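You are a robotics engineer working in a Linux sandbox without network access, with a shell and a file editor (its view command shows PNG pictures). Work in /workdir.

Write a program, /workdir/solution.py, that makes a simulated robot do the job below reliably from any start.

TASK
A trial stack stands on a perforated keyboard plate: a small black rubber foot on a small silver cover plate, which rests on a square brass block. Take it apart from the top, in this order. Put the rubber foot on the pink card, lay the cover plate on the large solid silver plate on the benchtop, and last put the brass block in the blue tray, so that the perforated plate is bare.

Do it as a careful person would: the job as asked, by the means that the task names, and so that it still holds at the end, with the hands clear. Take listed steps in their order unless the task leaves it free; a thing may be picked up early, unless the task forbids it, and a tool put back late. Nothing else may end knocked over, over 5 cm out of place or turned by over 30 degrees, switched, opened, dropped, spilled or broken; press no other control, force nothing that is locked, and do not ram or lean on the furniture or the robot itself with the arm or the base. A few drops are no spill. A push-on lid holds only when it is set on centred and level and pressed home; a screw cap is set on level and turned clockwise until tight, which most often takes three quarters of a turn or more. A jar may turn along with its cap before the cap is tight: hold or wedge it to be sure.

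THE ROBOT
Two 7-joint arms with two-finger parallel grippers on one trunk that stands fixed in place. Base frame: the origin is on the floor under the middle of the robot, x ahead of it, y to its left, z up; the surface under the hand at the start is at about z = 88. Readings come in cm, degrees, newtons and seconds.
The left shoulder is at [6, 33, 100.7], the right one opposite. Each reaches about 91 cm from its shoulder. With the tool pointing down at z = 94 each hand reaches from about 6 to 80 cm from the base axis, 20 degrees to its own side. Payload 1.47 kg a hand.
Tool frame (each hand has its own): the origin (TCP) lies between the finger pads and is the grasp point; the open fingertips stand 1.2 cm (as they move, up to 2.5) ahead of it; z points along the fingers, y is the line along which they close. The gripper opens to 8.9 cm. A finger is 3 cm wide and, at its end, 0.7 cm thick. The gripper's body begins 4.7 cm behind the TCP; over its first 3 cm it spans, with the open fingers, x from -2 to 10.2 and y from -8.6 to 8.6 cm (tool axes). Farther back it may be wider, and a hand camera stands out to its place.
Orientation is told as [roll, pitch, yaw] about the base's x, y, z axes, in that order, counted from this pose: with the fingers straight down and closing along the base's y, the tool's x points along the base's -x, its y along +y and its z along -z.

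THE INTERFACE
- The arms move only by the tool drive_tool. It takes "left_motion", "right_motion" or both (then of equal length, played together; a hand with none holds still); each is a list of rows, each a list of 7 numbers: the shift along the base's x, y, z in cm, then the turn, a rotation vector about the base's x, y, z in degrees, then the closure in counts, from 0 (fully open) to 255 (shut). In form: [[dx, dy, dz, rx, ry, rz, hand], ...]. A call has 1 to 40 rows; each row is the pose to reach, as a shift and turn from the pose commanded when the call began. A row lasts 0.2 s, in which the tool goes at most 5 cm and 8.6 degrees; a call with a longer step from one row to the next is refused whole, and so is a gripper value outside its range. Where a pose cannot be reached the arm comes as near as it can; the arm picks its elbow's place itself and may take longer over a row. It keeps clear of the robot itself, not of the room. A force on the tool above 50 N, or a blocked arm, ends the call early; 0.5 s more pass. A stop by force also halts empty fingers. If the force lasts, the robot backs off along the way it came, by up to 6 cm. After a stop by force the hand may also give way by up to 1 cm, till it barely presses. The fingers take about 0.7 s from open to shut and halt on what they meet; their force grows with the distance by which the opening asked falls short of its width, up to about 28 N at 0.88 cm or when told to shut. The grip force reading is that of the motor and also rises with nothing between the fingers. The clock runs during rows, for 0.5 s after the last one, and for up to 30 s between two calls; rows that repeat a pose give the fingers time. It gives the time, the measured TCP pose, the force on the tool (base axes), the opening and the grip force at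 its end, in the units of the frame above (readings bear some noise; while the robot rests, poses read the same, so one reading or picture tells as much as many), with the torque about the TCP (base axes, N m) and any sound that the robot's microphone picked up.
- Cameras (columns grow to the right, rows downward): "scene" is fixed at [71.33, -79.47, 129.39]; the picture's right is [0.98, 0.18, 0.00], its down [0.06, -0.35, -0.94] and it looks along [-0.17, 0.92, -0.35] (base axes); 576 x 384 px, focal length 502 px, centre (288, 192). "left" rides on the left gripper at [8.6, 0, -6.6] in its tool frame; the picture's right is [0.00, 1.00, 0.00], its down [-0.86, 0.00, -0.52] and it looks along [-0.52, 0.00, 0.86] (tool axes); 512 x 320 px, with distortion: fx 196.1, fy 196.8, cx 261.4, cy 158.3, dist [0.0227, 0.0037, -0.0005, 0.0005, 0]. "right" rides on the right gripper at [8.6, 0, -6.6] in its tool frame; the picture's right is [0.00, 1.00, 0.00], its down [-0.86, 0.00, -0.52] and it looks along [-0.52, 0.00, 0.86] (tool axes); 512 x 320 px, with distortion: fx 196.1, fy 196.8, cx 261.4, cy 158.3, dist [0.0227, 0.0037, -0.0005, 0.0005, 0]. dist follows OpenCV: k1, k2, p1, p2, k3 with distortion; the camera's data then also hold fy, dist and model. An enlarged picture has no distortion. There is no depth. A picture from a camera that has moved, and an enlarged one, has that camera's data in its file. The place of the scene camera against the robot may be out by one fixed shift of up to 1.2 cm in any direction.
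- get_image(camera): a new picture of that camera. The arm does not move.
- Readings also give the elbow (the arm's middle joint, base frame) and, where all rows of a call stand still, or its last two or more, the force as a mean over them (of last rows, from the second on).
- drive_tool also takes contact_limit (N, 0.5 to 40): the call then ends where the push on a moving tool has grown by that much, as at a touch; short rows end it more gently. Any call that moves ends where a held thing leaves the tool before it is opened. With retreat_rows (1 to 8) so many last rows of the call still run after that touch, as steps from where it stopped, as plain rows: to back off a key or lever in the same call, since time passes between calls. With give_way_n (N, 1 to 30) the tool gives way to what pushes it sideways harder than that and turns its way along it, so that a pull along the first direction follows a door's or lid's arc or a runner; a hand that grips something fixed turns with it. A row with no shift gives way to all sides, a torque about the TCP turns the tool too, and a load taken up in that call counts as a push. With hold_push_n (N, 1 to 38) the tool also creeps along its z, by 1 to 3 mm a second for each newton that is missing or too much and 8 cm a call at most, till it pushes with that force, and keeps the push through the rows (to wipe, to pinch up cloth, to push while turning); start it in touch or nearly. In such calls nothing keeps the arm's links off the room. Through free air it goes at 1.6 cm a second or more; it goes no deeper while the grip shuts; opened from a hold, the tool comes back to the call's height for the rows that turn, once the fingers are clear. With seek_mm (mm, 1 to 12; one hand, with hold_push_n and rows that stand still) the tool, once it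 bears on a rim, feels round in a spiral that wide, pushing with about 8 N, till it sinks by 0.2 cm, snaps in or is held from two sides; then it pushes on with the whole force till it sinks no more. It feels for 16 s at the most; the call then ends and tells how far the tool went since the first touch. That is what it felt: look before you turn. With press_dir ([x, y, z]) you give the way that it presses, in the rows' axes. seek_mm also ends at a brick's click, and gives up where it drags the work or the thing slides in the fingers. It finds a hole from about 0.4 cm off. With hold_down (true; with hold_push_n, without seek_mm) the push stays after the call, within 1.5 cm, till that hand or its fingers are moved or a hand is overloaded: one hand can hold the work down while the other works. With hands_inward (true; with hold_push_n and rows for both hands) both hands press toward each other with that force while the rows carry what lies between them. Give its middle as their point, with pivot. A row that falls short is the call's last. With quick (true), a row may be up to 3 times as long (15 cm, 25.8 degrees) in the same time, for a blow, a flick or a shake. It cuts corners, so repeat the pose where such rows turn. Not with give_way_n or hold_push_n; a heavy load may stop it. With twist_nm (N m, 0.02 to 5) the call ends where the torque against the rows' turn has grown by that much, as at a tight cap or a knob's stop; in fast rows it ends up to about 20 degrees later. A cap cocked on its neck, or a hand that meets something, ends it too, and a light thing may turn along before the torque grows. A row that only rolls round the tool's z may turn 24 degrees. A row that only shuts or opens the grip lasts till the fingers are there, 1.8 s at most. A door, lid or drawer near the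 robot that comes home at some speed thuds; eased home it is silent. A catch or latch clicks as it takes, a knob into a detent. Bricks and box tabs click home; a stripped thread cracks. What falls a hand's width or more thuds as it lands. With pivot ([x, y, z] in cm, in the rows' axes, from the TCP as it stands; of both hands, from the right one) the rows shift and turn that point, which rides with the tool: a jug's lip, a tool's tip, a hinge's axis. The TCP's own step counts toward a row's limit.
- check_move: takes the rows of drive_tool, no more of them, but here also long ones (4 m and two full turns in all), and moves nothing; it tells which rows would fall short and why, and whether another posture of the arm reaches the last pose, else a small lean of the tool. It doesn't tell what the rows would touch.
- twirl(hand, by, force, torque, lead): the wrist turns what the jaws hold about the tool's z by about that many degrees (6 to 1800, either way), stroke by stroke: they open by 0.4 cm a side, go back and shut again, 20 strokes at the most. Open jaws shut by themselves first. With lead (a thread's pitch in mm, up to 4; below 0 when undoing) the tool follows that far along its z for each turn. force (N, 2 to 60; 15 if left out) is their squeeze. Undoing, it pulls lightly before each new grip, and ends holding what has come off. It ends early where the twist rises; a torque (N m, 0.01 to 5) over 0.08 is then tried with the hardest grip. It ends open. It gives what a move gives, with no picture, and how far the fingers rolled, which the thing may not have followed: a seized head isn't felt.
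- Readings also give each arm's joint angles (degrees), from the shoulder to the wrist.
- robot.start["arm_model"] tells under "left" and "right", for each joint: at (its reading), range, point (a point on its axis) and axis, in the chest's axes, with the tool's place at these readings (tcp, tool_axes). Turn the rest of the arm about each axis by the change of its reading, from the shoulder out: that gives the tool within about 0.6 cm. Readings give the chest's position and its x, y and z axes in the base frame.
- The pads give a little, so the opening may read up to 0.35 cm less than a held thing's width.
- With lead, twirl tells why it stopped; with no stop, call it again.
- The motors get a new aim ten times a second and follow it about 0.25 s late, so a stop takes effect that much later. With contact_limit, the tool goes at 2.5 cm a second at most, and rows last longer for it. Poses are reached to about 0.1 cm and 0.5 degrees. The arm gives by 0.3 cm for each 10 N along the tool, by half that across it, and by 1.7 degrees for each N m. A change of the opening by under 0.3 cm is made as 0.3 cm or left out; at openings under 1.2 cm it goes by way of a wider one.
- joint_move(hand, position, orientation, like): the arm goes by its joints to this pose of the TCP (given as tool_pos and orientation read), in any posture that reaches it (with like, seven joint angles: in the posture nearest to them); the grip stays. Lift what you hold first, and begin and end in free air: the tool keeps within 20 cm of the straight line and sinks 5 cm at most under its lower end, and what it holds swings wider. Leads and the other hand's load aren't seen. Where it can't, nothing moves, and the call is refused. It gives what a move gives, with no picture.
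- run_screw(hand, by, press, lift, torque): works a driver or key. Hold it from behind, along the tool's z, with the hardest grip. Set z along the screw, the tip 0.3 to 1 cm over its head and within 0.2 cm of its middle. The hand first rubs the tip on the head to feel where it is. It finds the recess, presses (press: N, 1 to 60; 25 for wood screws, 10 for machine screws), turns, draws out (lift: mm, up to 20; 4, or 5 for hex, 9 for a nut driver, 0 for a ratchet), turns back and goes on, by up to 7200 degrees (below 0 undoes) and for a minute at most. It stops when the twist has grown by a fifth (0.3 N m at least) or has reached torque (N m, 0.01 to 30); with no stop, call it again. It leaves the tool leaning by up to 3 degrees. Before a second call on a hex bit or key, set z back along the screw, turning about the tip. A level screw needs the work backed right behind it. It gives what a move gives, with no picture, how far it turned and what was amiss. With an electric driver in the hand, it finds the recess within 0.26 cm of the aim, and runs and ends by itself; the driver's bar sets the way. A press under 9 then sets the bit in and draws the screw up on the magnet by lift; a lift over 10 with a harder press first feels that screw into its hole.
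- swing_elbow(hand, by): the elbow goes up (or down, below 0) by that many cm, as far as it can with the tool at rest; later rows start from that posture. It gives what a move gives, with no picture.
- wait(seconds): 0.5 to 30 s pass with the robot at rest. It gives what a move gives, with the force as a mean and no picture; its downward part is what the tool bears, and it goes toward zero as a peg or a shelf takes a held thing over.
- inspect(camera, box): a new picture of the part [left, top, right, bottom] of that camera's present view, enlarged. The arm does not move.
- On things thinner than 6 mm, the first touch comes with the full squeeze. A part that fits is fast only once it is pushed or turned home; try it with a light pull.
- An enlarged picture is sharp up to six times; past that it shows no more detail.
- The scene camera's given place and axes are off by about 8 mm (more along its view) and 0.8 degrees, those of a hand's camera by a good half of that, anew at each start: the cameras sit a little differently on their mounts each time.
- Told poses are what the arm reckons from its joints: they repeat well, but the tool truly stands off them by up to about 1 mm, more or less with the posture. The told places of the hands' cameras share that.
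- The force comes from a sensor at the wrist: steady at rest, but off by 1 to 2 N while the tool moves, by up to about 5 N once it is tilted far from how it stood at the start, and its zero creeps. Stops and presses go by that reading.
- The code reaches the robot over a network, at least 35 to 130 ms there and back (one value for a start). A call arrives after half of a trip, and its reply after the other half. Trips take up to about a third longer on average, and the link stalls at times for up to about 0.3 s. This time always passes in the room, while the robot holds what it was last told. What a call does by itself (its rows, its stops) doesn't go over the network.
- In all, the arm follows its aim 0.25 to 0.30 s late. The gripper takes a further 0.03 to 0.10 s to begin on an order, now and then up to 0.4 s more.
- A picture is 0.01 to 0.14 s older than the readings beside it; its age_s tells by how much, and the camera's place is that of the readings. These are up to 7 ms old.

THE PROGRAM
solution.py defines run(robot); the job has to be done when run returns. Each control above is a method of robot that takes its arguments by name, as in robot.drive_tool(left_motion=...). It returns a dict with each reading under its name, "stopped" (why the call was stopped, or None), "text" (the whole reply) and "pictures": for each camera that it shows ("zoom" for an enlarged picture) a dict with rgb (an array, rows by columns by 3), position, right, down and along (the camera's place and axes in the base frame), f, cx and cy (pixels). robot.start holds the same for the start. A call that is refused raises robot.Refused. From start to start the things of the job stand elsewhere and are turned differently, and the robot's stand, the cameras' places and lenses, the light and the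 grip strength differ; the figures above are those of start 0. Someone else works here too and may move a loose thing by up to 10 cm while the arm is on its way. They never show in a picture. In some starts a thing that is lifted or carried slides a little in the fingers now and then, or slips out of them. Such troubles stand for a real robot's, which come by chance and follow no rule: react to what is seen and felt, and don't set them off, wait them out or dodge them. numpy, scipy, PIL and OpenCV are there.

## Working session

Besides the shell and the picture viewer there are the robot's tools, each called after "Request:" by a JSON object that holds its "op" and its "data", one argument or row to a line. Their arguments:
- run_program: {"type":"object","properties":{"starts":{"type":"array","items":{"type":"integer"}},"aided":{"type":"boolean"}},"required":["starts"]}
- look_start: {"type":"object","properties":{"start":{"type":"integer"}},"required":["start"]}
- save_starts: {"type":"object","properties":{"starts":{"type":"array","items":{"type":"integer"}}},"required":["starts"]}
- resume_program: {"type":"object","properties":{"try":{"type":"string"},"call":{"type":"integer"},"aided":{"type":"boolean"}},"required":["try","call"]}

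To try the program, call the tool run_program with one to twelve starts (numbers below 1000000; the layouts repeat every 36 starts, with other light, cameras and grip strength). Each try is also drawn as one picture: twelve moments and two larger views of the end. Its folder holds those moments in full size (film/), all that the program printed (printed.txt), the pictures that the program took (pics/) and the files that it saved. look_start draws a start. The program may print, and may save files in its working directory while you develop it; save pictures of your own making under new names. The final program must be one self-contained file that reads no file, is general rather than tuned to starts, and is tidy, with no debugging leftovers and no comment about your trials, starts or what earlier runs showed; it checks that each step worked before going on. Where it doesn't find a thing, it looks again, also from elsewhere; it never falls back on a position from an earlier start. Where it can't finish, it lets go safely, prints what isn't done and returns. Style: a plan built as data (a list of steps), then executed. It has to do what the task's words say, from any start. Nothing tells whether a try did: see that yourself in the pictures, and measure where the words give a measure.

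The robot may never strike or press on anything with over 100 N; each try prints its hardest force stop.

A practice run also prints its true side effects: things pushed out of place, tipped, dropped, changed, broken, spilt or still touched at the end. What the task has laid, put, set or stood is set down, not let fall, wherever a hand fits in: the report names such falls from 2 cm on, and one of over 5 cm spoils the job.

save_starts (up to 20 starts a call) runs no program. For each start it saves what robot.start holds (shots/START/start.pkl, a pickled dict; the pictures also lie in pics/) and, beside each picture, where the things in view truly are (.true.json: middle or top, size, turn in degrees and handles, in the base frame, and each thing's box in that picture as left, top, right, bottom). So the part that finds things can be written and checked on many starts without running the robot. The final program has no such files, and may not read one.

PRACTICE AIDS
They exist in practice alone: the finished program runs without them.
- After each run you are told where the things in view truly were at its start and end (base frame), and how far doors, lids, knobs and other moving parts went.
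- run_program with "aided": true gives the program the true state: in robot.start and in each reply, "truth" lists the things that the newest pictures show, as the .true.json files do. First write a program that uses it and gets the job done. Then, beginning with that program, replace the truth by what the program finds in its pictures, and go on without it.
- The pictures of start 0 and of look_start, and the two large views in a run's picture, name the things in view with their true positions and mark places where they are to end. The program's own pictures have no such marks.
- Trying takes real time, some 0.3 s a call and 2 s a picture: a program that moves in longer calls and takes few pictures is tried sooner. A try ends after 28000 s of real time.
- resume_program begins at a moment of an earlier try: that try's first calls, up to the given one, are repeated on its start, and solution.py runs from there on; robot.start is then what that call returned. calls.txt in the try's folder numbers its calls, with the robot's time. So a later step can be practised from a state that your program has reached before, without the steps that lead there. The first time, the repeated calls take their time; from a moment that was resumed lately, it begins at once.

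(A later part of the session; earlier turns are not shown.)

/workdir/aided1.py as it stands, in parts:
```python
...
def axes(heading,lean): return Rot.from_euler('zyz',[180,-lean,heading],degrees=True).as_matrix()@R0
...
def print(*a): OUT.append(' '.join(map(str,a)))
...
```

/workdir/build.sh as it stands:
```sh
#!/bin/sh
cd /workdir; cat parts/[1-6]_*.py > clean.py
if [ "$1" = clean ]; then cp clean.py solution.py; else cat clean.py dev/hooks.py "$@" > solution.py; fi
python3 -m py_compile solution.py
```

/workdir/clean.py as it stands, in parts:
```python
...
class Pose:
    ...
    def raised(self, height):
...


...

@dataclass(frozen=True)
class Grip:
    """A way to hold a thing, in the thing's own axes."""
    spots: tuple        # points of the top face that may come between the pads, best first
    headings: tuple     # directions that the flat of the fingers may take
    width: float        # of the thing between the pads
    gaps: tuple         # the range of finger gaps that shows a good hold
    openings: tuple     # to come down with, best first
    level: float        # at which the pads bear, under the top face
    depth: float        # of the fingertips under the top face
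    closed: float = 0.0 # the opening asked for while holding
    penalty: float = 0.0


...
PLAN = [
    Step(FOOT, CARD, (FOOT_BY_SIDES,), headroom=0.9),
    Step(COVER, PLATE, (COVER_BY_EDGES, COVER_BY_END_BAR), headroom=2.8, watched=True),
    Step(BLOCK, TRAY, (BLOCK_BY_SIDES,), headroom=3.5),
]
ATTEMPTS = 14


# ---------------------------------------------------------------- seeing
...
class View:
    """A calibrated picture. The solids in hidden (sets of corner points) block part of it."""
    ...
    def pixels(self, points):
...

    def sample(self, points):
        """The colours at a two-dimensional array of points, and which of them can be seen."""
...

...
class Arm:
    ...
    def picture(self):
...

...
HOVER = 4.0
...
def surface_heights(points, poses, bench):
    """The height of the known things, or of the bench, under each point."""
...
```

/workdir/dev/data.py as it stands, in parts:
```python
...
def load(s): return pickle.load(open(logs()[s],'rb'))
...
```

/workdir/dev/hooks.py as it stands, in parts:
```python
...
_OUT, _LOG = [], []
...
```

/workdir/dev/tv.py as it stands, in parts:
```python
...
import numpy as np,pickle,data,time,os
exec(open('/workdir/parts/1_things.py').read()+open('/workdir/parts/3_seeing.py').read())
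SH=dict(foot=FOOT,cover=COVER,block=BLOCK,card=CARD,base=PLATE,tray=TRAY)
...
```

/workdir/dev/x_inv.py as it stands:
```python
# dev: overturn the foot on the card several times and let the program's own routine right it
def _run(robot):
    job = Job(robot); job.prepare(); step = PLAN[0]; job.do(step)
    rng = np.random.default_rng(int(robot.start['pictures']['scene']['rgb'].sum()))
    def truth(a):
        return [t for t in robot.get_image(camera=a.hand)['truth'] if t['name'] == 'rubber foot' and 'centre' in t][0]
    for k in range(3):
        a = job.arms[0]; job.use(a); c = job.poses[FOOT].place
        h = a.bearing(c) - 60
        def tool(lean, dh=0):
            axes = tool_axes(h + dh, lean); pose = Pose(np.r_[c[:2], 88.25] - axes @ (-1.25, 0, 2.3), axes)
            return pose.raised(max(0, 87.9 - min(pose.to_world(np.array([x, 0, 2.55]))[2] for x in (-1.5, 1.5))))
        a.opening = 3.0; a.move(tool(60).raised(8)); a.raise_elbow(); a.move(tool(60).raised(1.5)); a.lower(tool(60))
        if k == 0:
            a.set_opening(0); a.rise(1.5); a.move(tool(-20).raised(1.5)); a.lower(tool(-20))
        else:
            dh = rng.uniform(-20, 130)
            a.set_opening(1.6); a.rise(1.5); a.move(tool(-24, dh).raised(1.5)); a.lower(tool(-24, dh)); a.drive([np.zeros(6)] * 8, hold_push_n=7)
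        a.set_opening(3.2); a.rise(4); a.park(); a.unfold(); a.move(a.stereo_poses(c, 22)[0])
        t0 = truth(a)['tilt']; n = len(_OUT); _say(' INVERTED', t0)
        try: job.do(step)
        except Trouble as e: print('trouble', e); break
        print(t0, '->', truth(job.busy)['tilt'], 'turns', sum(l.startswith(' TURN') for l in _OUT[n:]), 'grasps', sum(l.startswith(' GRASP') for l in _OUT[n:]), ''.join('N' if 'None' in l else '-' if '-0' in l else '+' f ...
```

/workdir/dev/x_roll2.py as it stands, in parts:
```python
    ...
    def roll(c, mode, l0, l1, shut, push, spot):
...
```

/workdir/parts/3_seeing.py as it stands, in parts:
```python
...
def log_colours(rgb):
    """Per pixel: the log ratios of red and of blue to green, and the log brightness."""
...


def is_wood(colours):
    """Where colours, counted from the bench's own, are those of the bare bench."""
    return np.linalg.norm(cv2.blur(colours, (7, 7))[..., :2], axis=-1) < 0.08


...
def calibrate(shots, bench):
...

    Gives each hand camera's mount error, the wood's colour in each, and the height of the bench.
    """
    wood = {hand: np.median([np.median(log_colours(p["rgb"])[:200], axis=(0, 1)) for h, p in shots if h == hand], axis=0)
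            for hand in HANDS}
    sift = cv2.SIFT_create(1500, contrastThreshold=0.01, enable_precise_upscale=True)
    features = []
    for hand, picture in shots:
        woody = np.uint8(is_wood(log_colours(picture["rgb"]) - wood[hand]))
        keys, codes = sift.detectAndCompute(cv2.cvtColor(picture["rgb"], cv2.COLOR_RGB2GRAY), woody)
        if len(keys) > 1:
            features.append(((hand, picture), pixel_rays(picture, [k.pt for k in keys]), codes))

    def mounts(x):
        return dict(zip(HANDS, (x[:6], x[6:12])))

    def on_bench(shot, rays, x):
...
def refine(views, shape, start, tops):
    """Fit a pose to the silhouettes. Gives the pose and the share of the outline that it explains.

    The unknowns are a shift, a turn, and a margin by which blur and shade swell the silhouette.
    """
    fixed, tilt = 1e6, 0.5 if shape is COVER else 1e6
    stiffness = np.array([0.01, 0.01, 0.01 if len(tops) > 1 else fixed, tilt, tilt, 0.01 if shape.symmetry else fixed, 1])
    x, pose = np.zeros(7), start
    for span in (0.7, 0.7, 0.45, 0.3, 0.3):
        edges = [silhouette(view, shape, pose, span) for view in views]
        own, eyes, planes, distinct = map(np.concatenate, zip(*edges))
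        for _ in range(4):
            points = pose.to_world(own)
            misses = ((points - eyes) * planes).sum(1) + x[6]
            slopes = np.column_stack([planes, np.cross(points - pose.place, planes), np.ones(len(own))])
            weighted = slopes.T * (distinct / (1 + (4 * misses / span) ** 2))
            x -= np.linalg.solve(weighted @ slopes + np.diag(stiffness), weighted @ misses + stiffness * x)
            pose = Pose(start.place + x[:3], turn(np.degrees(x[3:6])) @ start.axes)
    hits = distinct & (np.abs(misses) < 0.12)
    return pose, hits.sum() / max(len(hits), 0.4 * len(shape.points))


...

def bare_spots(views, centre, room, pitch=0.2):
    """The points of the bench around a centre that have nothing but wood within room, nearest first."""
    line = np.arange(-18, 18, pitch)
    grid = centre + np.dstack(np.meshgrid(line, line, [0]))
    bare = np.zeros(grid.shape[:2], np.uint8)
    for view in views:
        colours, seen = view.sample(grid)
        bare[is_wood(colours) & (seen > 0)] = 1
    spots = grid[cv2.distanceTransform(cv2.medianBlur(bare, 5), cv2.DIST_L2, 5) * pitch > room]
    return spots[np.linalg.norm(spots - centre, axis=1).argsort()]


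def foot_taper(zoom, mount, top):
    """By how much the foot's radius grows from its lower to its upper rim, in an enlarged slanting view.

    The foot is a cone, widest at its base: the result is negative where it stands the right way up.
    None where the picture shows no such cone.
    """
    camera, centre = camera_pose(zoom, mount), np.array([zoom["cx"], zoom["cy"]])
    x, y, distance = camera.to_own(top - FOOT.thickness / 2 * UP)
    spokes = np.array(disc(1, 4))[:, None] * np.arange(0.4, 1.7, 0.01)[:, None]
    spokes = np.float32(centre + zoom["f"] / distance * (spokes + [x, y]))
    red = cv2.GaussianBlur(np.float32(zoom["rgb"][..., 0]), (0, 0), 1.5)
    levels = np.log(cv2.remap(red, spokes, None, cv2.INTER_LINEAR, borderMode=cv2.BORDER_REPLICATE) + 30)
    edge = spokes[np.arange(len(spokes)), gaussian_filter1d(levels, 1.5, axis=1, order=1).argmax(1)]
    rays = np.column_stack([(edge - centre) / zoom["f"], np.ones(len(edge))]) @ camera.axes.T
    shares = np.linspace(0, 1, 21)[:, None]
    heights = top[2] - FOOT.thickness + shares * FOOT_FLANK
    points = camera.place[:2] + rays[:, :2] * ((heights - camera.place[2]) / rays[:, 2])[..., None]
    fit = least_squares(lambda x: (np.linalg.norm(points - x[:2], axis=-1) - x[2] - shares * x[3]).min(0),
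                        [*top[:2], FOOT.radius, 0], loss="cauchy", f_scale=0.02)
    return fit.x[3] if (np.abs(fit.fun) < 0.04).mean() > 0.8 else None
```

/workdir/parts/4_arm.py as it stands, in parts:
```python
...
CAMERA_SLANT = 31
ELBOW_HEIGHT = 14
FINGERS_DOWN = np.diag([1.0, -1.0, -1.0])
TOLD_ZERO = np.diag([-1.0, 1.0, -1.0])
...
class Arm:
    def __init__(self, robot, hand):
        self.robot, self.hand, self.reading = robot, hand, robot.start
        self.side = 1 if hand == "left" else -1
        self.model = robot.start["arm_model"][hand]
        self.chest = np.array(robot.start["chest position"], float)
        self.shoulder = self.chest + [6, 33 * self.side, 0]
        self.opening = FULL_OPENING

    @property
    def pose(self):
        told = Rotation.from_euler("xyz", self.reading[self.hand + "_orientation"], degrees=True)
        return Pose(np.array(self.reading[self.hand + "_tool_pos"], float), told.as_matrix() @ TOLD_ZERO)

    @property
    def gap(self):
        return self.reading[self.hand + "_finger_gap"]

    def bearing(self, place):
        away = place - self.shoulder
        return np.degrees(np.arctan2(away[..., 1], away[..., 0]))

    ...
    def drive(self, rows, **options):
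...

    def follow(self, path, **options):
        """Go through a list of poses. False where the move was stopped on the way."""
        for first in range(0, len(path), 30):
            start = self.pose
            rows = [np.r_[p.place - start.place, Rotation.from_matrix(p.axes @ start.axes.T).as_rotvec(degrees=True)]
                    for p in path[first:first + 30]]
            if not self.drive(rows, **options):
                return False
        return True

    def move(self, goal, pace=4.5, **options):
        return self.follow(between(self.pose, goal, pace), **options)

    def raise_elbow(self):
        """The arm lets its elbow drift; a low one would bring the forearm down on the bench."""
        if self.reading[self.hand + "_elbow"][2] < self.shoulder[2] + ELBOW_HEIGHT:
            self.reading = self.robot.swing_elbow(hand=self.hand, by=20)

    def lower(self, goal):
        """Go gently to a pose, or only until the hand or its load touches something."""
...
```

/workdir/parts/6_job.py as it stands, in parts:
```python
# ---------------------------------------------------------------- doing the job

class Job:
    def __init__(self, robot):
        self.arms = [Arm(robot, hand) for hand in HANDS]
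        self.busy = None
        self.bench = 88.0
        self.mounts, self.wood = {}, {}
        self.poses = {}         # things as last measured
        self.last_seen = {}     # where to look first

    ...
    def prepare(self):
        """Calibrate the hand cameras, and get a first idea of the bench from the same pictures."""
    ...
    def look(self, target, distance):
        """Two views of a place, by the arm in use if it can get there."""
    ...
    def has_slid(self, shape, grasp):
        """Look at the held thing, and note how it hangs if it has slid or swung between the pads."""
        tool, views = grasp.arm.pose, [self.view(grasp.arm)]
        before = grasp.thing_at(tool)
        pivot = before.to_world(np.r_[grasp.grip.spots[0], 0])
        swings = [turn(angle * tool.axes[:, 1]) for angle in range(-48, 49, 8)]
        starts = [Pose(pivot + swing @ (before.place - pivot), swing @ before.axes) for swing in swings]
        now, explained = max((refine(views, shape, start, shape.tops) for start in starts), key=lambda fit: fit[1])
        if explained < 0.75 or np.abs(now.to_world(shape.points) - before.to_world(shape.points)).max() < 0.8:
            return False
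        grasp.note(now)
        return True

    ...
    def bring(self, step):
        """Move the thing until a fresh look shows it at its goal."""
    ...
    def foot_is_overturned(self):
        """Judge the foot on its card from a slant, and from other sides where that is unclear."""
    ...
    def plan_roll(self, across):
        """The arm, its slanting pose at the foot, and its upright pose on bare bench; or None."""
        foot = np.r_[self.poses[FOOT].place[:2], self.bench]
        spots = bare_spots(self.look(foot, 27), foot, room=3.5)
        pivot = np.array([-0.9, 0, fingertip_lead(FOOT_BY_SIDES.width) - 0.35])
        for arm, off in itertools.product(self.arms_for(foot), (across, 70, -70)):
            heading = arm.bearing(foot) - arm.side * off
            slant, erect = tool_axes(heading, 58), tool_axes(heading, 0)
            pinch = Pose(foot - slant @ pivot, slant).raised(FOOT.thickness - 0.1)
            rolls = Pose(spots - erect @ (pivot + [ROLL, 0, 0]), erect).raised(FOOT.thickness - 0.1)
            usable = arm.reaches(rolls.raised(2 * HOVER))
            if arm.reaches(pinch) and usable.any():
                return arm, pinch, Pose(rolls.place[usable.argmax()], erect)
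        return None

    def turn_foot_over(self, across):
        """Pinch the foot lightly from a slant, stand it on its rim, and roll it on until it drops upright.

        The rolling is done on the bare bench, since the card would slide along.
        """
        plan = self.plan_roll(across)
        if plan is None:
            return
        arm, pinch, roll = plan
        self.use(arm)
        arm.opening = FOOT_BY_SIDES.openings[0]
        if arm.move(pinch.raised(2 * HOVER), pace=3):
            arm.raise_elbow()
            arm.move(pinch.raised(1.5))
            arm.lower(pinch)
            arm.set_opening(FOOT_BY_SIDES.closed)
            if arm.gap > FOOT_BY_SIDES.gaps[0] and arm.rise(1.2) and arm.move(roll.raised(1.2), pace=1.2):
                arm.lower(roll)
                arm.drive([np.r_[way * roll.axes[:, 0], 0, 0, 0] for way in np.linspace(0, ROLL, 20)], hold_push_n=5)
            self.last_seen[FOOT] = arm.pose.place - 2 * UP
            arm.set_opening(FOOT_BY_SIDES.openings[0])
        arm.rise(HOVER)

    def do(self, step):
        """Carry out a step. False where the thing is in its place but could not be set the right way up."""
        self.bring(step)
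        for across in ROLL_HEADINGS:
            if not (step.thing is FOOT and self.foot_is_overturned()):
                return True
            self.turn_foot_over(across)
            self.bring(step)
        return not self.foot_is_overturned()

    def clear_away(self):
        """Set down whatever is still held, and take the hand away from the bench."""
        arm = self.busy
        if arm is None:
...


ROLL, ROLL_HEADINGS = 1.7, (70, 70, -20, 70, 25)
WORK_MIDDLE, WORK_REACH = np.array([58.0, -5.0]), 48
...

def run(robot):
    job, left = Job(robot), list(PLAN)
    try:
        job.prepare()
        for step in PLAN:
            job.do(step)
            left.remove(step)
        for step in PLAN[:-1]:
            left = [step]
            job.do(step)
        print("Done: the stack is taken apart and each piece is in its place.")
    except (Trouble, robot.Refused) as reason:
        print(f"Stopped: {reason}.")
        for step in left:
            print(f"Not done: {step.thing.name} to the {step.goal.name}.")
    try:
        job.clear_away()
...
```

```bash
cd /workdir && python3 - <<'EOF'
import re,numpy as np
L=open('runs/022_start4/log.txt').read().split('\n')
for i,l in enumerate(L):
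    m=re.search(r'F (\[.*?\])',l)
    if (m and np.linalg.norm(eval(m[1]))>2.2) or re.match(r' (GRASP|INVERTED|TURN)',l) or 'cover' in l: print(i,l[:125])
EOF
sed -n 20,42p runs/022_start4/log.txt | cut -c1-130
```

```text
14   FIND cover plate 2 [71.45  4.2  90.09] yaw -0.2 tilt 0.3 [0.59, 0.22, 0.21] [0.92, 0.47, 0.45]
18   FIND cover plate 2 [71.37  4.16 90.09] yaw -0.1 tilt 0.8 [0.58, 0.07, 0.06] [0.96, 0.65, 0.58]
20  GRASP rubber foot ('left', 1.95, 3.0, array([ 0.09, -0.34,  1.95]), array([-75.,  15.,   0.])) 0.3
43     l 102.8 7 [53.46, 9.11, 90.59] [-88.   60.2  -0.1] F [1.3, -0.2, 1.8] gap 2.97 0.1 T E 126.69 j [-132, -21, 134, 122, 84,
52  INVERTED 180
60  TURN 70
70     l 154.3 20 [46.13, 4.62, 90.57] [-99.5  -0.1  -0.1] F [1.5, 0.8, 2.8] gap 1.92 5.7 T E 129.0 j [41, 8, -6, 118, 1, 54, -6
78  GRASP rubber foot ('left', 1.95, 3.0, array([ 0.  , -0.  ,  1.65]), array([-30.,  -0.,   0.])) 0.3
103     l 199.4 7 [59.17, 11.63, 90.55] [-83.3  60.3   0.2] F [1.0, 0.0, 2.6] gap 2.97 0.3 T E 125.52 j [-25, 25, 33, 115, 65, 52
104     l 200.8 1 [59.15, 11.6, 90.56] [-83.4  60.4   0.3] F [0.8, 0.0, 3.9] gap 1.92 6.1  E 125.52 j [-25, 25, 33, 115, 65, 52, 
108     l 211.6 8 [60.98, 9.54, 90.9] [-23.9 -23.2   0.2] F [1.6, 0.0, 7.2] gap 1.92 6.3 T E 104.6 j [23, 72, 1, 11, -2, 120, -1]
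114  INVERTED 180
122  TURN 70
132     l 252.0 20 [66.81, 11.78, 90.61] [-92.8  -0.1   0.1] F [0.6, 1.1, 3.5] gap 1.92 5.8 T E 120.51 j [29, 38, -14, 74, 9, 69,
133     l 253.2 1 [66.76, 11.71, 90.68] [-93.2   0.2   0.1] F [-0.6, 1.2, 3.9] gap 3.03 0.0  E 120.51 j [28, 38, -14, 74, 9, 69, 
139   FIND cover plate 2 [72.13  3.39 90.01] yaw 1.4 tilt 0.1 [0.58, 0.23, 0.12] [0.97, 0.6, 0.72]
141  GRASP rubber foot ('left', 1.95, 3.0, array([ 0.  , -0.  ,  1.65]), array([-15.,   0.,   0.])) 0.2
168     l 308.2 8 [61.47, 11.26, 90.91] [ 29.1 -23.5  -0.1] F [0.8, 1.3, 8.1] gap 1.92 6.9 T E 117.4 j [31, 47, -30, 62, 35, 96, 
174  INVERTED 180
182  TURN 70
192     l 349.2 20 [66.87, 11.65, 90.74] [-91.7  -0.1   0. ] F [0.9, 1.9, 2.9] gap 1.92 6.7 T E 120.4 j [28, 39, -12, 73, 8, 69, 
193     l 350.5 1 [66.81, 11.5, 90.7] [-91.7  -0.    0.2] F [-0.6, 0.5, 3.2] gap 3.03 0.0  E 120.49 j [28, 38, -12, 73, 8, 69, -7
199   FIND cover plate 2 [72.23  3.26 89.99] yaw 0.5 tilt 0.1 [0.57, 0.23, 0.12] [0.97, 0.97, 0.75]
201  GRASP rubber foot ('left', 1.95, 3.0, array([ 0.  , -0.  ,  1.65]), array([-15.,  -0.,  -0.])) 0.2
 PLACED? rubber foot False
 GRASP rubber foot ('left', 1.95, 3.0, array([ 0.09, -0.34,  1.95]), array([-75.,  15.,   0.])) 0.3
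    r 64.5 15 [33.95, -50.02, 113.95] [-24.9   9.8  -0.2] F [0.2, 0.1, -0.1] gap 8.88 0.1  E 125.51 j [13, -42, -27, 122, -21, 88,
    l 69.8 21 [71.59, 3.96, 96.56] [-75.   15.1  -0. ] F [0.6, 0.0, 0.8] gap 2.97 0.0  E 113.81 j [-2, 57, 53, 48, -32, 77, -41] 
  FIND rubber foot 1 [71.5   4.27 90.58] yaw 0.0 tilt 0.0 [0.67, 0.52, 0.4] [0.92, 0.71, 0.75]
    l 71.0 1 [71.48, 3.88, 95.57] [-75.   15.1  -0. ] F [0.5, 0.0, 0.8] gap 2.97 0.2  E 113.89 j [-3, 57, 53, 51, -32, 76, -41] 
    l 74.7 14 [71.62, 3.93, 92.74] [-75.   15.1  -0.1] F [0.3, 0.0, 1.4] gap 3.0 0.3 T E 113.48 j [-4, 58, 52, 55, -32, 72, -41] s
    l 75.8 1 [71.62, 3.92, 92.75] [-75.   15.1  -0. ] F [0.4, 0.1, 1.1] gap 2.97 0.1  E 113.48 j [-4, 58, 52, 55, -33, 72, -41] 
    l 77.0 1 [71.62, 3.92, 92.76] [-75.1  15.1  -0. ] F [0.6, -0.3, 1.0] gap 1.89 6.3  E 113.48 j [-4, 58, 52, 55, -33, 72, -41] 
    l 78.3 2 [71.62, 3.95, 94.0] [-75.1  15.1  -0. ] F [0.6, -0.1, 0.5] gap 1.89 6.3  E 113.7 j [-3, 58, 52, 53, -32, 73, -41] 
    l 82.3 16 [53.65, 7.63, 91.96] [-75.1  15.1  -0. ] F [0.8, 0.1, 0.7] gap 1.89 6.1  E 125.8 j [-42, 28, 73, 116, -22, 47, -35] 
  FIND pink card 1 [53.53  8.   88.03] yaw 179.9 tilt 0.0 [0.45, 0.37, 0.34] [1.0, 0.68, 0.73]
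    l 84.4 8 [53.58, 7.56, 91.09] [-75.   15.1  -0.1] F [0.1, -0.2, 0.7] gap 1.89 6.7 T E 125.71 j [-41, 29, 72, 116, -22, 46, -34
    l 85.7 1 [53.58, 7.57, 91.09] [-75.   15.1  -0.1] F [0.2, -0.1, 0.6] gap 3.24 0.0  E 125.71 j [-41, 29, 72, 116, -22, 46, -34]
    l 87.5 5 [53.66, 7.56, 95.12] [-75.1  15.1  -0. ] F [0.5, -0.4, 0.5] gap 3.24 0.1  E 126.51 j [-45, 26, 77, 113, -18, 51, -36]
    l 90.8 12 [45.29, 4.92, 97.97] [-16.5  32.9   0.2] F [0.4, 0.1, 0.5] gap 8.88 0.0  E 130.02 j [-107, 17, 146, 140, -46, 30, 56
    l 92.4 3 [48.28, 15.13, 98.01] [-16.7  33.1  -0.1] F [0.2, 0.2, 0.1] gap 8.88 0.0  E 128.59 j [-114, 27, 138, 146, -48, 28, 42
  FIND rubber foot 2 [53.53  7.83 88.62] yaw -0.0 tilt 0.0 [0.87, 0.25, 0.23] [1.0, 0.48, 0.44]
  FIND pink card 2 [53.56  7.94 88.03] yaw -0.1 tilt 0.0 [0.86, 0.56, 0.55] [1.0, 0.66, 0.64]
 PLACED? rubber foot True
    l 94.8 6 [59.56, 4.57, 93.47] [-28.1   4.8   0.1] F [0.3, 0.0, 0.5] gap 8.88 0.1  E 123.19 j [-113, -34, 129, 90, 29, 65, -18]
 TAPER -0.05166744720826039
    l 98.9 15 [53.43, 9.25, 98.53] [-87.5  60.1  -0.1] F [1.0, -0.1, 1.0] gap 2.97 0.0  E 128.99 j [-128, -10, 132, 121, 75, 72, -
```

```bash
cd /workdir && cat > dev/bare.py <<'EOF'
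import glob,pickle,sys,numpy as np
sys.path.insert(0,'.')
from clean import *
ims=[]
E=[e for e in pickle.load(open('runs/022_start4/log.pkl','rb')) if e['shape']=='rubber foot' and len(e['views'])==2]
for e in E[:1]+E[4:8]:
    V=[View(p,*a) for p,a in e['views']]
    centre=np.r_[e['pose'][0][:2],e['bench']]
    line=np.arange(-18,18,.2); grid=centre+np.dstack(np.meshgrid(line,line,[0]))
    S=[v.sample(grid) for v in V]
    col=[cv2.remap(V[0].picture['rgb'],V[0].pixels(grid),None,cv2.INTER_LINEAR)[::-1]]
    for k,med,th,mode in ((7,5,.08,'any'),(7,1,.08,'any'),(3,1,.1,'any'),(3,1,.11,'all')):
        W=[np.linalg.norm(cv2.blur(c,(k,k))[...,:2],axis=-1)<th for c,s in S]
        wood=np.any([w&(s>0) for w,(c,s) in zip(W,S)],axis=0)
        if mode=='all': wood&=np.all([w|(s==0) for w,(c,s) in zip(W,S)],axis=0)
        wood=cv2.medianBlur(np.uint8(wood),med)
        ok=cv2.distanceTransform(wood,cv2.DIST_L2,5)>3.5/.2
        col.append(np.dstack([wood*120,wood*120+ok*135,wood*120]).astype(np.uint8)[::-1])
    ims.append(np.hstack(col))
cv2.imwrite('v/a.png',np.vstack(ims)[...,::-1])
EOF
python3 dev/bare.py
```

```text
(no output)
```

View /workdir/v/a.png

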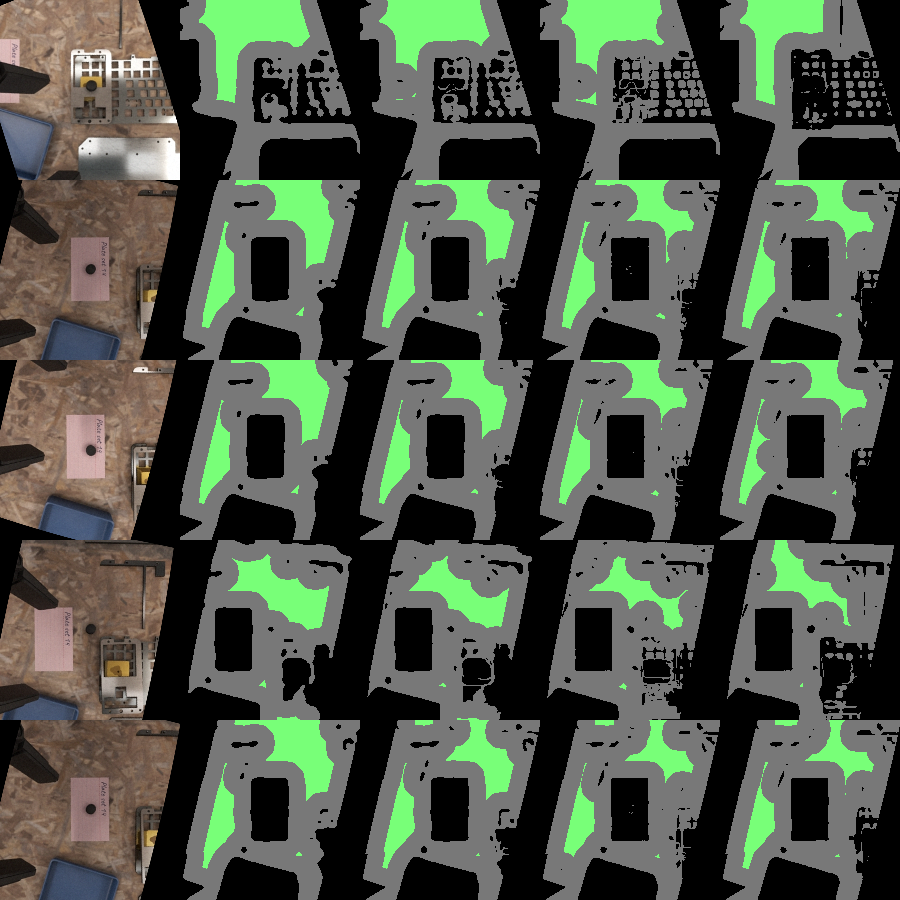

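```bash
cd /workdir && python3 - <<'EOF'
def sub(f,a,b):
    s=open(f).read(); assert s.count(a)==1,(f,a,s.count(a)); open(f,'w').write(s.replace(a,b))
sub('parts/3_seeing.py','''def is_wood(colours):
    """Where colours, counted from the bench's own, are those of the bare bench."""
    return np.linalg.norm(cv2.blur(colours, (7, 7))[..., :2], axis=-1) < 0.08
''','''def tint(colours, blur):
    """How far the hue of colours, counted from the bench's own, is from that of the bare wood."""
    return np.linalg.norm(cv2.blur(colours, (blur, blur))[..., :2], axis=-1)
''')
sub('parts/3_seeing.py','np.uint8(is_wood(log_colours(picture["rgb"]) - wood[hand]))','np.uint8(tint(log_colours(picture["rgb"]) - wood[hand], 7) < 0.08)')
s=open('parts/3_seeing.py').read()
a=s.index('def bare_spots'); b=s.index('def foot_taper')
s=s[:a]+'''def bare_spots(views, poses, centre, room, pitch=0.2):
    """The points of the bench around a centre that have nothing but wood within room, nearest first."""
    line = np.arange(-20, 20, pitch)
    grid = centre + np.dstack(np.meshgrid(line, line, [0]))
    bare, shown = surface_heights(grid, poses, centre[2]) < centre[2] + 0.1, False
    for view in views:
        colours, seen = view.sample(grid)
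        bare &= (tint(colours, 3) < 0.11) | (seen == 0)
        shown |= seen > 0
    spots = grid[cv2.distanceTransform(np.uint8(bare & shown), cv2.DIST_L2, 5) * pitch > room]
    return spots[np.linalg.norm(spots - centre, axis=1).argsort()]


'''+s[b:]
open('parts/3_seeing.py','w').write(s)
sub('parts/6_job.py',"bare_spots(self.look(foot, 27), foot, room=3.5)","bare_spots(self.look(foot, 27), self.poses, foot, room=3.7)")
sub('parts/6_job.py',"for way in np.linspace(0, ROLL, 20)], hold_push_n=5)","for way in np.linspace(0, ROLL, 20)],\n                          hold_push_n=float(np.clip(0.9 * arm.squeeze, 5, 12)))")
sub('parts/4_arm.py','''    def bearing(self''','''    @property
    def squeeze(self):
        return self.reading[self.hand + "_gripper_force"]

    def bearing(self''')
sub('dev/x_inv.py',"if k == 0:","if k < 5:")
sub('dev/x_inv.py',"range(3)","range(4)")
sub('dev/x_inv.py',"print(t0,","print([l.split('gap')[1][:11] for l in _OUT[n:] if re.match(r' +[lr] [\\d.]+ 20 .* T ', l)], t0,")
sub('dev/x_inv.py',"def _run(robot):","import re\ndef _run(robot):")
EOF
./build.sh dev/x_inv.py; grep -h "gap 1.[89]" runs/02[12]_*/log.txt | awk '{for(i=1;i<=NF;i++) if($i=="gap") print int($(i+2))}' | sort -n | uniq -c
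```

```text
      9 4
     73 5
     98 6
     84 7
     29 8
     38 9
     21 10
     21 11
      1 12
      7 19
     16 20
      7 21
      3 22
      2 23
      8 25
      8 26
     20 27
     16 28
```

Request:
{"op": "run_program", "data": {
  "starts": [8,4,15,26],
  "aided": true
}}

```text
start 8: the program ran to its end; ended at 469 s after 279 calls; force stops 0; side effects: none; picture: runs/023_start8/film.png
truly, at the start (base frame, cm): rubber foot middle [71.5, 4.4, 90.4], turned -90.0 degrees; index card middle [53.5, 8.0, 88.0], turned -90.0 degrees; arrow key cover plate middle [71.5, 4.3, 89.9], turned -90.0 degrees; short base plate middle [80.7, -13.6, 88.1], turned -91.0 degrees; brass case foot middle [71.5, 4.2, 89.0], turned -90.0 degrees; finished parts tray top [41.2, -32.5, 88.3], turned -173.0 degrees; finished parts tray middle [41.2, -32.5, 89.0], turned -173.0 degrees; red test key middle [65.0, -38.6, 91.5], slid to -0.0 (shut 0.0, open 0.4); yellow test key middle [65.0, -41.0, 91.5], slid to -0.0 (shut 0.0, open 0.4); green test key middle [65.0, -43.4, 91.5], slid to -0.0 (shut 0.0, open 0.4)
truly, at the end (base frame, cm): rubber foot middle [53.7, 7.8, 88.4], turned -174.0 degrees; index card middle [53.6, 7.8, 88.0], turned -90.0 degrees; arrow key cover plate middle [71.7, 4.2, 89.8], turned -90.0 degrees; short base plate middle [80.7, -13.6, 88.1], turned -91.0 degrees; brass case foot middle [71.5, 4.2, 89.0], turned -90.0 degrees; finished parts tray top [41.2, -32.5, 88.3], turned -173.0 degrees; number-pad switch plate middle [80.0, 4.4, 88.1], turned -89.0 degrees; divider strip middle [75.0, 19.3, 88.1], turned -91.0 degrees; finished parts tray middle [41.2, -32.5, 89.0], turned -173.0 degrees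; blue test key middle [65.0, -45.8, 91.5], slid to -0.0 (shut 0.0, open 0.4); five-light frame plate middle [76.4, 39.0, 88.2], turned -91.0 degrees; green test key middle [65.0, -43.4, 91.5], slid to -0.0 (shut 0.0, open 0.4); yellow test key middle [65.0, -41.0, 91.5], slid to -0.0 (shut 0.0, open 0.4); red test key middle [65.0, -38.6, 91.5], slid to -0.0 (shut 0.0, open 0.4); red-stem key switch middle [64.7, -56.5, 89.2], turned -66.0 degrees; brown-stem key switch middle [64.7, -59.8, 89.2], turned -96.0 degrees
truly, parts that move: red test key slides from 0 (shut) to 4 (open) mm: -0 at the start, -0 to -0 on the way, -0 at the end; yellow test key slides from 0 (shut) to 4 (open) mm: -0 at the start, -0 to -0 on the way, -0 at the end; green test key slides from 0 (shut) to 4 (open) mm: -0 at the start, -0 to -0 on the way, -0 at the end; blue test key slides from 0 (shut) to 4 (open) mm: -0 at the start, -0 to -0 on the way, -0 at the end; key tester switch turns from 9 (shut) to -9 (open) degrees: 9 at the start, 9 to 9 on the way, 9 at the end
[' 1.88 10.2 '] 180 -> 0 turns 1 grasps 1 +- [53.6  7.9 88.1]
[' 1.92 9.3 T'] 180 -> 0 turns 1 grasps 1 +- [53.8  7.8 88.1]
[' 1.92 9.4 T'] 180 -> 0 turns 1 grasps 1 +- [53.8  7.8 88.1]
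[' 1.92 10.7 '] 180 -> 0 turns 1 grasps 1 +- [53.6  7.8 88.1]
grasps 5 short 4 lost 0 slid 0 turns 4 blocked 0 elbow 112.99 none 0

start 4: the program ran to its end; ended at 470 s after 279 calls; force stops 0; side effects: none; picture: runs/023_start4/film.png
truly, at the start (base frame, cm): rubber foot middle [71.5, 4.4, 90.4], turned -90.0 degrees; index card middle [53.5, 8.0, 88.0], turned -90.0 degrees; arrow key cover plate middle [71.5, 4.3, 89.9], turned -90.0 degrees; short base plate middle [80.7, -13.6, 88.1], turned -91.0 degrees; brass case foot middle [71.5, 4.2, 89.0], turned -90.0 degrees; finished parts tray top [56.8, -6.0, 88.3], turned 163.0 degrees; finished parts tray middle [56.8, -6.0, 89.0], turned 163.0 degrees
truly, at the end (base frame, cm): rubber foot middle [53.6, 7.8, 88.4], turned -177.0 degrees; index card middle [53.4, 7.8, 88.0], turned -90.0 degrees; arrow key cover plate middle [71.9, 4.3, 89.8], turned -91.0 degrees; short base plate middle [80.7, -13.6, 88.1], turned -91.0 degrees; brass case foot middle [71.5, 4.2, 89.0], turned -90.0 degrees; finished parts tray top [56.8, -6.0, 88.3], turned 163.0 degrees; finished parts tray middle [56.8, -6.0, 89.0], turned 163.0 degrees; number-pad switch plate middle [80.0, 4.4, 88.1], turned -89.0 degrees; divider strip middle [75.0, 19.3, 88.1], turned -91.0 degrees; five-light frame plate middle [76.4, 39.0, 88.2], turned -91.0 degrees; blue test key middle [65.0, -45.8, 91.5], slid to -0.0 (shut 0.0, open 0.4); green test key middle [65.0, -43.4, 91.5], slid to -0.0 (shut 0.0, open 0.4); yellow test key middle [65.0, -41.0, 91.5], slid to -0.0 (shut 0.0, open 0.4); red test key middle [65.0, -38.6, 91.5], slid to -0.0 (shut 0.0, open 0.4); red-stem key switch middle [64.7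, -56.5, 89.2], turned -66.0 degrees; brown-stem key switch middle [64.7, -59.8, 89.2], turned -96.0 degrees
truly, parts that move: blue test key slides from 0 (shut) to 4 (open) mm: -0 at the start, -0 to -0 on the way, -0 at the end; green test key slides from 0 (shut) to 4 (open) mm: -0 at the start, -0 to -0 on the way, -0 at the end; yellow test key slides from 0 (shut) to 4 (open) mm: -0 at the start, -0 to -0 on the way, -0 at the end; red test key slides from 0 (shut) to 4 (open) mm: -0 at the start, -0 to -0 on the way, -0 at the end; key tester switch turns from 9 (shut) to -9 (open) degrees: 9 at the start, 9 to 9 on the way, 9 at the end
[' 1.92 6.6 T'] 180 -> 0 turns 1 grasps 1 +- [53.5  7.9 88. ]
[' 1.92 5.2 T'] 180 -> 0 turns 1 grasps 1 +- [53.6  7.9 88. ]
[' 1.92 6.5 T'] 180 -> 0 turns 1 grasps 1 +- [53.7  7.9 88. ]
[' 1.92 6.2 T'] 180 -> 0 turns 1 grasps 1 +- [53.5  7.8 88. ]
grasps 5 short 1 lost 0 slid 0 turns 4 blocked 0 elbow 113.2 none 0

start 15: the program ran to its end; ended at 491 s after 285 calls; force stops 0; side effects: none; picture: runs/023_start15/film.png
truly, at the start (base frame, cm): rubber foot middle [61.5, 4.4, 90.4], turned -90.0 degrees; index card middle [43.5, 8.0, 88.0], turned -90.0 degrees; arrow key cover plate middle [61.5, 4.3, 89.9], turned -90.0 degrees; short base plate middle [70.7, -13.6, 88.1], turned -91.0 degrees; brass case foot middle [61.5, 4.2, 89.0], turned -90.0 degrees; finished parts tray top [30.5, 1.0, 88.3], turned 39.0 degrees; finished parts tray middle [30.5, 1.0, 89.0], turned 39.0 degrees; red test key middle [55.0, -38.6, 91.5], slid to -0.0 (shut 0.0, open 0.4); yellow test key middle [55.0, -41.0, 91.5], slid to -0.0 (shut 0.0, open 0.4); green test key middle [55.0, -43.4, 91.5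], slid to -0.0 (shut 0.0, open 0.4); divider strip middle [65.0, 19.3, 88.1], turned -91.0 degrees; blue test key middle [55.0, -45.8, 91.5], slid to -0.0 (shut 0.0, open 0.4); key tester middle [58.0, -43.0, 89.4], turned -90.0 degrees; number-pad switch plate middle [70.0, 4.4, 88.1], turned -89.0 degrees
truly, at the end (base frame, cm): rubber foot middle [46.8, -1.2, 88.4], turned -168.0 degrees; index card middle [46.8, -1.1, 88.0], turned -90.0 degrees; arrow key cover plate middle [61.4, 4.3, 89.9], turned -90.0 degrees; short base plate middle [70.7, -13.6, 88.1], turned -91.0 degrees; brass case foot middle [61.5, 4.2, 89.0], turned -90.0 degrees; finished parts tray top [30.5, 1.0, 88.3], turned 39.0 degrees; number-pad switch plate middle [70.0, 4.4, 88.1], turned -89.0 degrees; finished parts tray middle [30.5, 1.0, 89.0], turned 39.0 degrees; blue test key middle [55.0, -45.8, 91.5], slid to -0.0 (shut 0.0, open 0.4); green test key middle [55.0, -43.4, 91.5], slid to -0.0 (shut 0.0, open 0.4); yellow test key middle [55.0, -41.0, 91.5], slid to -0.0 (shut 0.0, open 0.4); red test key middle [55.0, -38.6, 91.5], slid to -0.0 (shut 0.0, open 0.4); divider strip middle [65.0, 19.3, 88.1], turned -91.0 degrees; red-stem key switch middle [54.7, -56.5, 89.2], turned -66.0 degrees; brown-stem key switch middle [54.7, -59.8, 89.2], turned -96.0 degrees; key tester switch middle [59.8, -47.4, 90.8], turned to 9.0 degrees (shut 9.0, open -9.0)
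truly, parts that move: red test key slides from 0 (shut) to 4 (open) mm: -0 at the start, -0 to -0 on the way, -0 at the end; yellow test key slides from 0 (shut) to 4 (open) mm: -0 at the start, -0 to -0 on the way, -0 at the end; green test key slides from 0 (shut) to 4 (open) mm: -0 at the start, -0 to -0 on the way, -0 at the end; blue test key slides from 0 (shut) to 4 (open) mm: -0 at the start, -0 to -0 on the way, -0 at the end; key tester switch turns from 9 (shut) to -9 (open) degrees: 9 at the start, 9 to 9 on the way, 9 at the end
[' 1.92 7.1 T'] 180 -> 0 turns 1 grasps 1 +- [43.7  8.  88.1]
[' 1.92 6.6 T'] 180 -> 0 turns 1 grasps 1 +- [46.9 -1.  88.1]
[' 1.92 7.6 T'] 180 -> 0 turns 1 grasps 1 +- [46.7 -1.  88.1]
[' 1.92 6.8 T'] 180 -> 0 turns 1 grasps 1 +- [46.8 -1.1 88.1]
grasps 5 short 0 lost 0 slid 0 turns 4 blocked 0 elbow 100.7 none 0

start 26: the program ran to its end; ended at 494 s after 293 calls; force stops 0; side effects: none; picture: runs/023_start26/film.png
truly, at the start (base frame, cm): rubber foot middle [61.5, 9.4, 90.4], turned -90.0 degrees; index card middle [43.5, 13.0, 88.0], turned -90.0 degrees; arrow key cover plate middle [61.5, 9.3, 89.9], turned -90.0 degrees; short base plate middle [70.7, -8.6, 88.1], turned -91.0 degrees; brass case foot middle [61.5, 9.2, 89.0], turned -90.0 degrees; finished parts tray top [30.7, 3.3, 88.3], turned -23.0 degrees; finished parts tray middle [30.7, 3.3, 89.0], turned -23.0 degrees; red test key middle [55.0, -33.6, 91.5], slid to -0.0 (shut 0.0, open 0.4); yellow test key middle [55.0, -36.0, 91.5], slid to -0.0 (shut 0.0, open 0.4); green test key middle [55.0, -38.4, 91.5], slid to -0.0 (shut 0.0, open 0.4); blue test key middle [55.0, -40.8, 91.5], slid to -0.0 (shut 0.0, open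 0.4); key tester middle [58.0, -38.0, 89.4], turned -90.0 degrees; key tester switch middle [59.8, -42.4, 90.8], turned to 9.0 degrees (shut 9.0, open -9.0); number-pad switch plate middle [70.0, 9.4, 88.1], turned -89.0 degrees
truly, at the end (base frame, cm): rubber foot middle [42.8, 12.7, 88.4], turned -173.0 degrees; index card middle [42.7, 12.8, 88.0], turned -90.0 degrees; arrow key cover plate middle [61.5, 9.2, 89.9], turned -90.0 degrees; short base plate middle [70.7, -8.6, 88.1], turned -91.0 degrees; brass case foot middle [61.5, 9.2, 89.0], turned -90.0 degrees; finished parts tray top [30.7, 3.3, 88.3], turned -23.0 degrees; finished parts tray middle [30.7, 3.3, 89.0], turned -23.0 degrees; number-pad switch plate middle [70.0, 9.4, 88.1], turned -89.0 degrees; divider strip middle [65.0, 24.3, 88.1], turned -91.0 degrees; blue test key middle [55.0, -40.8, 91.5], slid to -0.0 (shut 0.0, open 0.4); red-stem key switch middle [54.7, -51.5, 89.2], turned -66.0 degrees; brown-stem key switch middle [54.7, -54.8, 89.2], turned -96.0 degrees; green test key middle [55.0, -38.4, 91.5], slid to -0.0 (shut 0.0, open 0.4); blue-stem key switch middle [54.6, -59.0, 89.2], turned -71.0 degrees; yellow test key middle [55.0, -36.0, 91.5], slid to -0.0 (shut 0.0, open 0.4); switch tray middle [56.5, -55.0, 88.9], turned -88.0 degrees
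truly, parts that move: red test key slides from 0 (shut) to 4 (open) mm: -0 at the start, -0 to -0 on the way, -0 at the end; yellow test key slides from 0 (shut) to 4 (open) mm: -0 at the start, -0 to -0 on the way, -0 at the end; green test key slides from 0 (shut) to 4 (open) mm: -0 at the start, -0 to -0 on the way, -0 at the end; blue test key slides from 0 (shut) to 4 (open) mm: -0 at the start, -0 to -0 on the way, -0 at the end; key tester switch turns from 9 (shut) to -9 (open) degrees: 9 at the start, 9 to 9 on the way, 9 at the end
[' 1.94 5.8 T'] 180 -> 0 turns 1 grasps 1 +- [43.3 13.  88.1]
[' 1.94 5.8 T'] 180 -> 0 turns 1 grasps 1 +- [43.  12.9 88.1]
[' 1.94 6.0 T'] 180 -> 0 turns 1 grasps 1 +- [42.6 12.8 88.1]
[' 1.94 5.7 T'] 180 -> 0 turns 1 grasps 1 +- [42.6 12.8 88.1]
grasps 6 short 0 lost 1 slid 0 turns 4 blocked 0 elbow 104.59 none 0
```

```bash
cd /workdir && python3 - <<'EOF'
import re,glob
for f in sorted(glob.glob('runs/023_*/log.txt')):
    L=open(f).read().split('\n')
    for i,l in enumerate(L):
        if (' E ' in l and float(l.split(' E ')[1].split()[0])<112.5) or 'ELBOW' in l or 'SHORT' in l: print(f[9:16],i,re.sub(r'F \[.*?\]','',l)[:150])
EOF
```

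```text
start15 41     l 101.3 15 [43.59, 9.43, 98.47] [-93.6  59.9  -0.2]  gap 2.94 0.2  E 109.39 j [-80, 74, 99, 142, -25, 38, -59] 
start15 42    ELBOW [15.79, 59.73, 109.39] -> [8.8, 41.12, 129.2] 2.200000000000003 [-104.3, 18.6, 116.4, 138.4, 55.4, 55.0, -117.3] None t: 103.5|left_tool_pos:
start15 181     l 339.3 17 [46.97, -1.32, 98.72] [-111.    58.    -0.4]  gap 2.94 0.0  E 101.09 j [-46, 91, 101, 114, -44, 60, -52] 
start15 182    ELBOW [29.89, 50.7, 101.09] -> [24.01, 45.2, 120.98] 1.8000000000000114 [-48.1, 44.8, 82.7, 115.9, 17.2, 49.3, -93.8] None t: 341.1|left_tool_pos: 
start15 239     l 437.6 17 [47.24, -1.22, 98.71] [-111.8   58.     0.5]  gap 3.04 0.0  E 100.7 j [-46, 92, 102, 113, -45, 60, -52] 
start15 240    ELBOW [30.01, 50.59, 100.7] -> [24.09, 45.19, 120.89] 1.8999999999999773 [-47.9, 45.1, 82.5, 115.7, 17.4, 49.3, -94.3] None t: 439.5|left_tool_pos:
start26 56     l 120.2 15 [43.38, 14.3, 98.49] [-88.8  59.8   0.3]  gap 2.96 0.1  E 104.59 j [-90, 84, 100, 145, -36, 44, -51] 
start26 57    ELBOW [11.39, 62.01, 104.59] -> [6.7, 50.49, 124.79] 2.0 [-103.9, 38.8, 112.1, 145.1, 34.5, 42.8, -103.5] None t: 122.2|left_tool_pos: [43.41, 14.3
start4/ 187    !!! SHORT [46.44  7.21 94.52] [38.2, 3.3, -5.5, 117.5, 0.2, 59.2, -66.7] []
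start8/ 73    !!! SHORT [61.02  5.71 94.55] [40.0, 30.4, -17.7, 81.8, 9.2, 69.1, -78.0] []
start8/ 131    !!! SHORT [60.99  6.84 94.54] [39.0, 29.2, -17.3, 83.5, 8.8, 68.5, -78.3] []
start8/ 189    !!! SHORT [61.31  5.12 94.55] [38.5, 31.0, -15.5, 80.5, 8.3, 69.3, -77.1] []
start8/ 247    !!! SHORT [61.15  7.22 94.56] [38.8, 29.0, -17.6, 83.9, 8.5, 68.2, -78.7] []
```

```bash
cd /workdir && python3 - <<'EOF'
def sub(f,a,b):
    s=open(f).read(); assert s.count(a)==1,(f,a,s.count(a)); open(f,'w').write(s.replace(a,b))
f='parts/4_arm.py'
sub(f,'''    def raise_elbow(self):
        """The arm lets its elbow drift; a low one would bring the forearm down on the bench."""
        if self.reading[self.hand + "_elbow"][2] < self.shoulder[2] + ELBOW_HEIGHT:
            self.reading = self.robot.swing_elbow(hand=self.hand, by=20)

''','')
sub(f,'''    def follow(self, path, **options):''','''    def raise_elbow(self):
        """The arm picks its elbow's place itself; a low one would bring the forearm down on the bench."""
        if self.reading[self.hand + "_elbow"][2] < self.shoulder[2] + ELBOW_HEIGHT:
            self.reading = self.robot.swing_elbow(hand=self.hand, by=20)

    def follow(self, path, **options):''')
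sub(f,'''                return False
        return True
''','''                return False
            self.raise_elbow()
        return True
''')
sub(f,'ELBOW_HEIGHT = 14\n','ELBOW_HEIGHT = 9        # the least, over the shoulder\n')
f='parts/6_job.py'
sub(f,'''        if arm.move(pinch.raised(2 * HOVER), pace=3):
            arm.raise_elbow()
            arm.move(pinch.raised(1.5))
''','''        if arm.move(pinch.raised(2 * HOVER), pace=3) and arm.move(pinch.raised(1.5)):
''')
sub(f,'''                arm.drive([np.r_[way * roll.axes[:, 0], 0, 0, 0] for way in np.linspace(0, ROLL, 20)],
                          hold_push_n=float(np.clip(0.9 * arm.squeeze, 5, 12)))
''','''                stroke = [np.r_[way * roll.axes[:, 0], 0, 0, 0] for way in np.linspace(0, ROLL, 20)]
                arm.drive(stroke, hold_push_n=float(np.clip(0.9 * arm.squeeze, 5, 12)))
''')
s=open(f).read()
a=s.index('    def do(self'); b=s.index('    def clear_away')
s=s[:a]+'''    def do(self, step):
        """Carry out a step. False where the thing is in its place but could not be set the right way up."""
        self.bring(step)
        headings = list(ROLL_HEADINGS)
        while step.tumbles and self.foot_is_overturned():
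            if not headings:
                print(f"The {step.thing.name} lies on the {step.goal.name}, but not the right way up.")
                return False
            self.turn_foot_over(headings.pop(0))
            self.bring(step)
        return True

'''+s[b:]
a=s.index('ROLL, ROLL_HEADINGS =')
s=s[:a]+'''def run(robot):
    job, done = Job(robot), {}
    try:
        job.prepare()
        for step in PLAN + PLAN[:-1]:       # the second round makes sure that the earlier pieces have stayed
            done[step] = False
            done[step] = job.do(step)
    except (Trouble, robot.Refused) as reason:
        print(f"Stopped: {reason}.")
    try:
        job.clear_away()
    except robot.Refused as reason:
        print(f"The hand could not be taken clear: {reason}")
    for step in PLAN:
        print(f"{'Done' if done.get(step) else 'Not done'}: {step.thing.name} to the {step.goal.name}.")
'''
s=s.replace('''doing the job

class Job''','''doing the job

WORK_MIDDLE, WORK_REACH = np.array([58.0, -5.0]), 48        # the part of the bench that the arms can serve
SURVEY_SPOTS = [(72, 12), (42, 12), (42, -24), (72, -18)]   # views of these cover it
ATTEMPTS = 14
ROLL = 1.7                              # the way over which the foot rolls from its rim onto its base
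ROLL_HEADINGS = (70, 70, -20, 70, 25)   # off the arm's bearing, one for each attempt at righting the foot


class Job''')
open(f,'w').write(s)
f='parts/2_plan.py'
sub(f,"]\nATTEMPTS = 14\n","]\n")
sub(f,"headroom=0.9),","headroom=0.9, tumbles=True),")
sub(f,"between the pads\n\n\nFOOT_BY","between the pads\n    tumbles: bool = False   # for a small thing, which may land the wrong way up if it slips\n\n\nFOOT_BY")
s=open(f).read()
a=s.index('    spots: tuple'); b=s.index('\n\n@dataclass(frozen=True)\nclass Step')
s=s[:a]+'''    spots: tuple            # points of the top face that may come between the pads, best first
    headings: tuple         # directions that the flat of the fingers may take
    width: float            # of the thing between the pads
    gaps: tuple             # the range of finger gaps that shows a good hold
    openings: tuple         # to come down with, best first
    level: float            # at which the pads bear, under the top face
    depth: float            # of the fingertips under the top face
    closed: float = 0.0     # the opening asked for while holding
    penalty: float = 0.0    # for a grip that is only a second choice
'''+s[b:]
open(f,'w').write(s)
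sub('dev/x_inv.py',"a.raise_elbow(); ","")
EOF
./build.sh; awk 'length>120{print FILENAME": "FNR": "length}' clean.py
```

```text
clean.py: 190: 121
clean.py: 307: 122
clean.py: 362: 122
clean.py: 704: 121
clean.py: 772: 121
```

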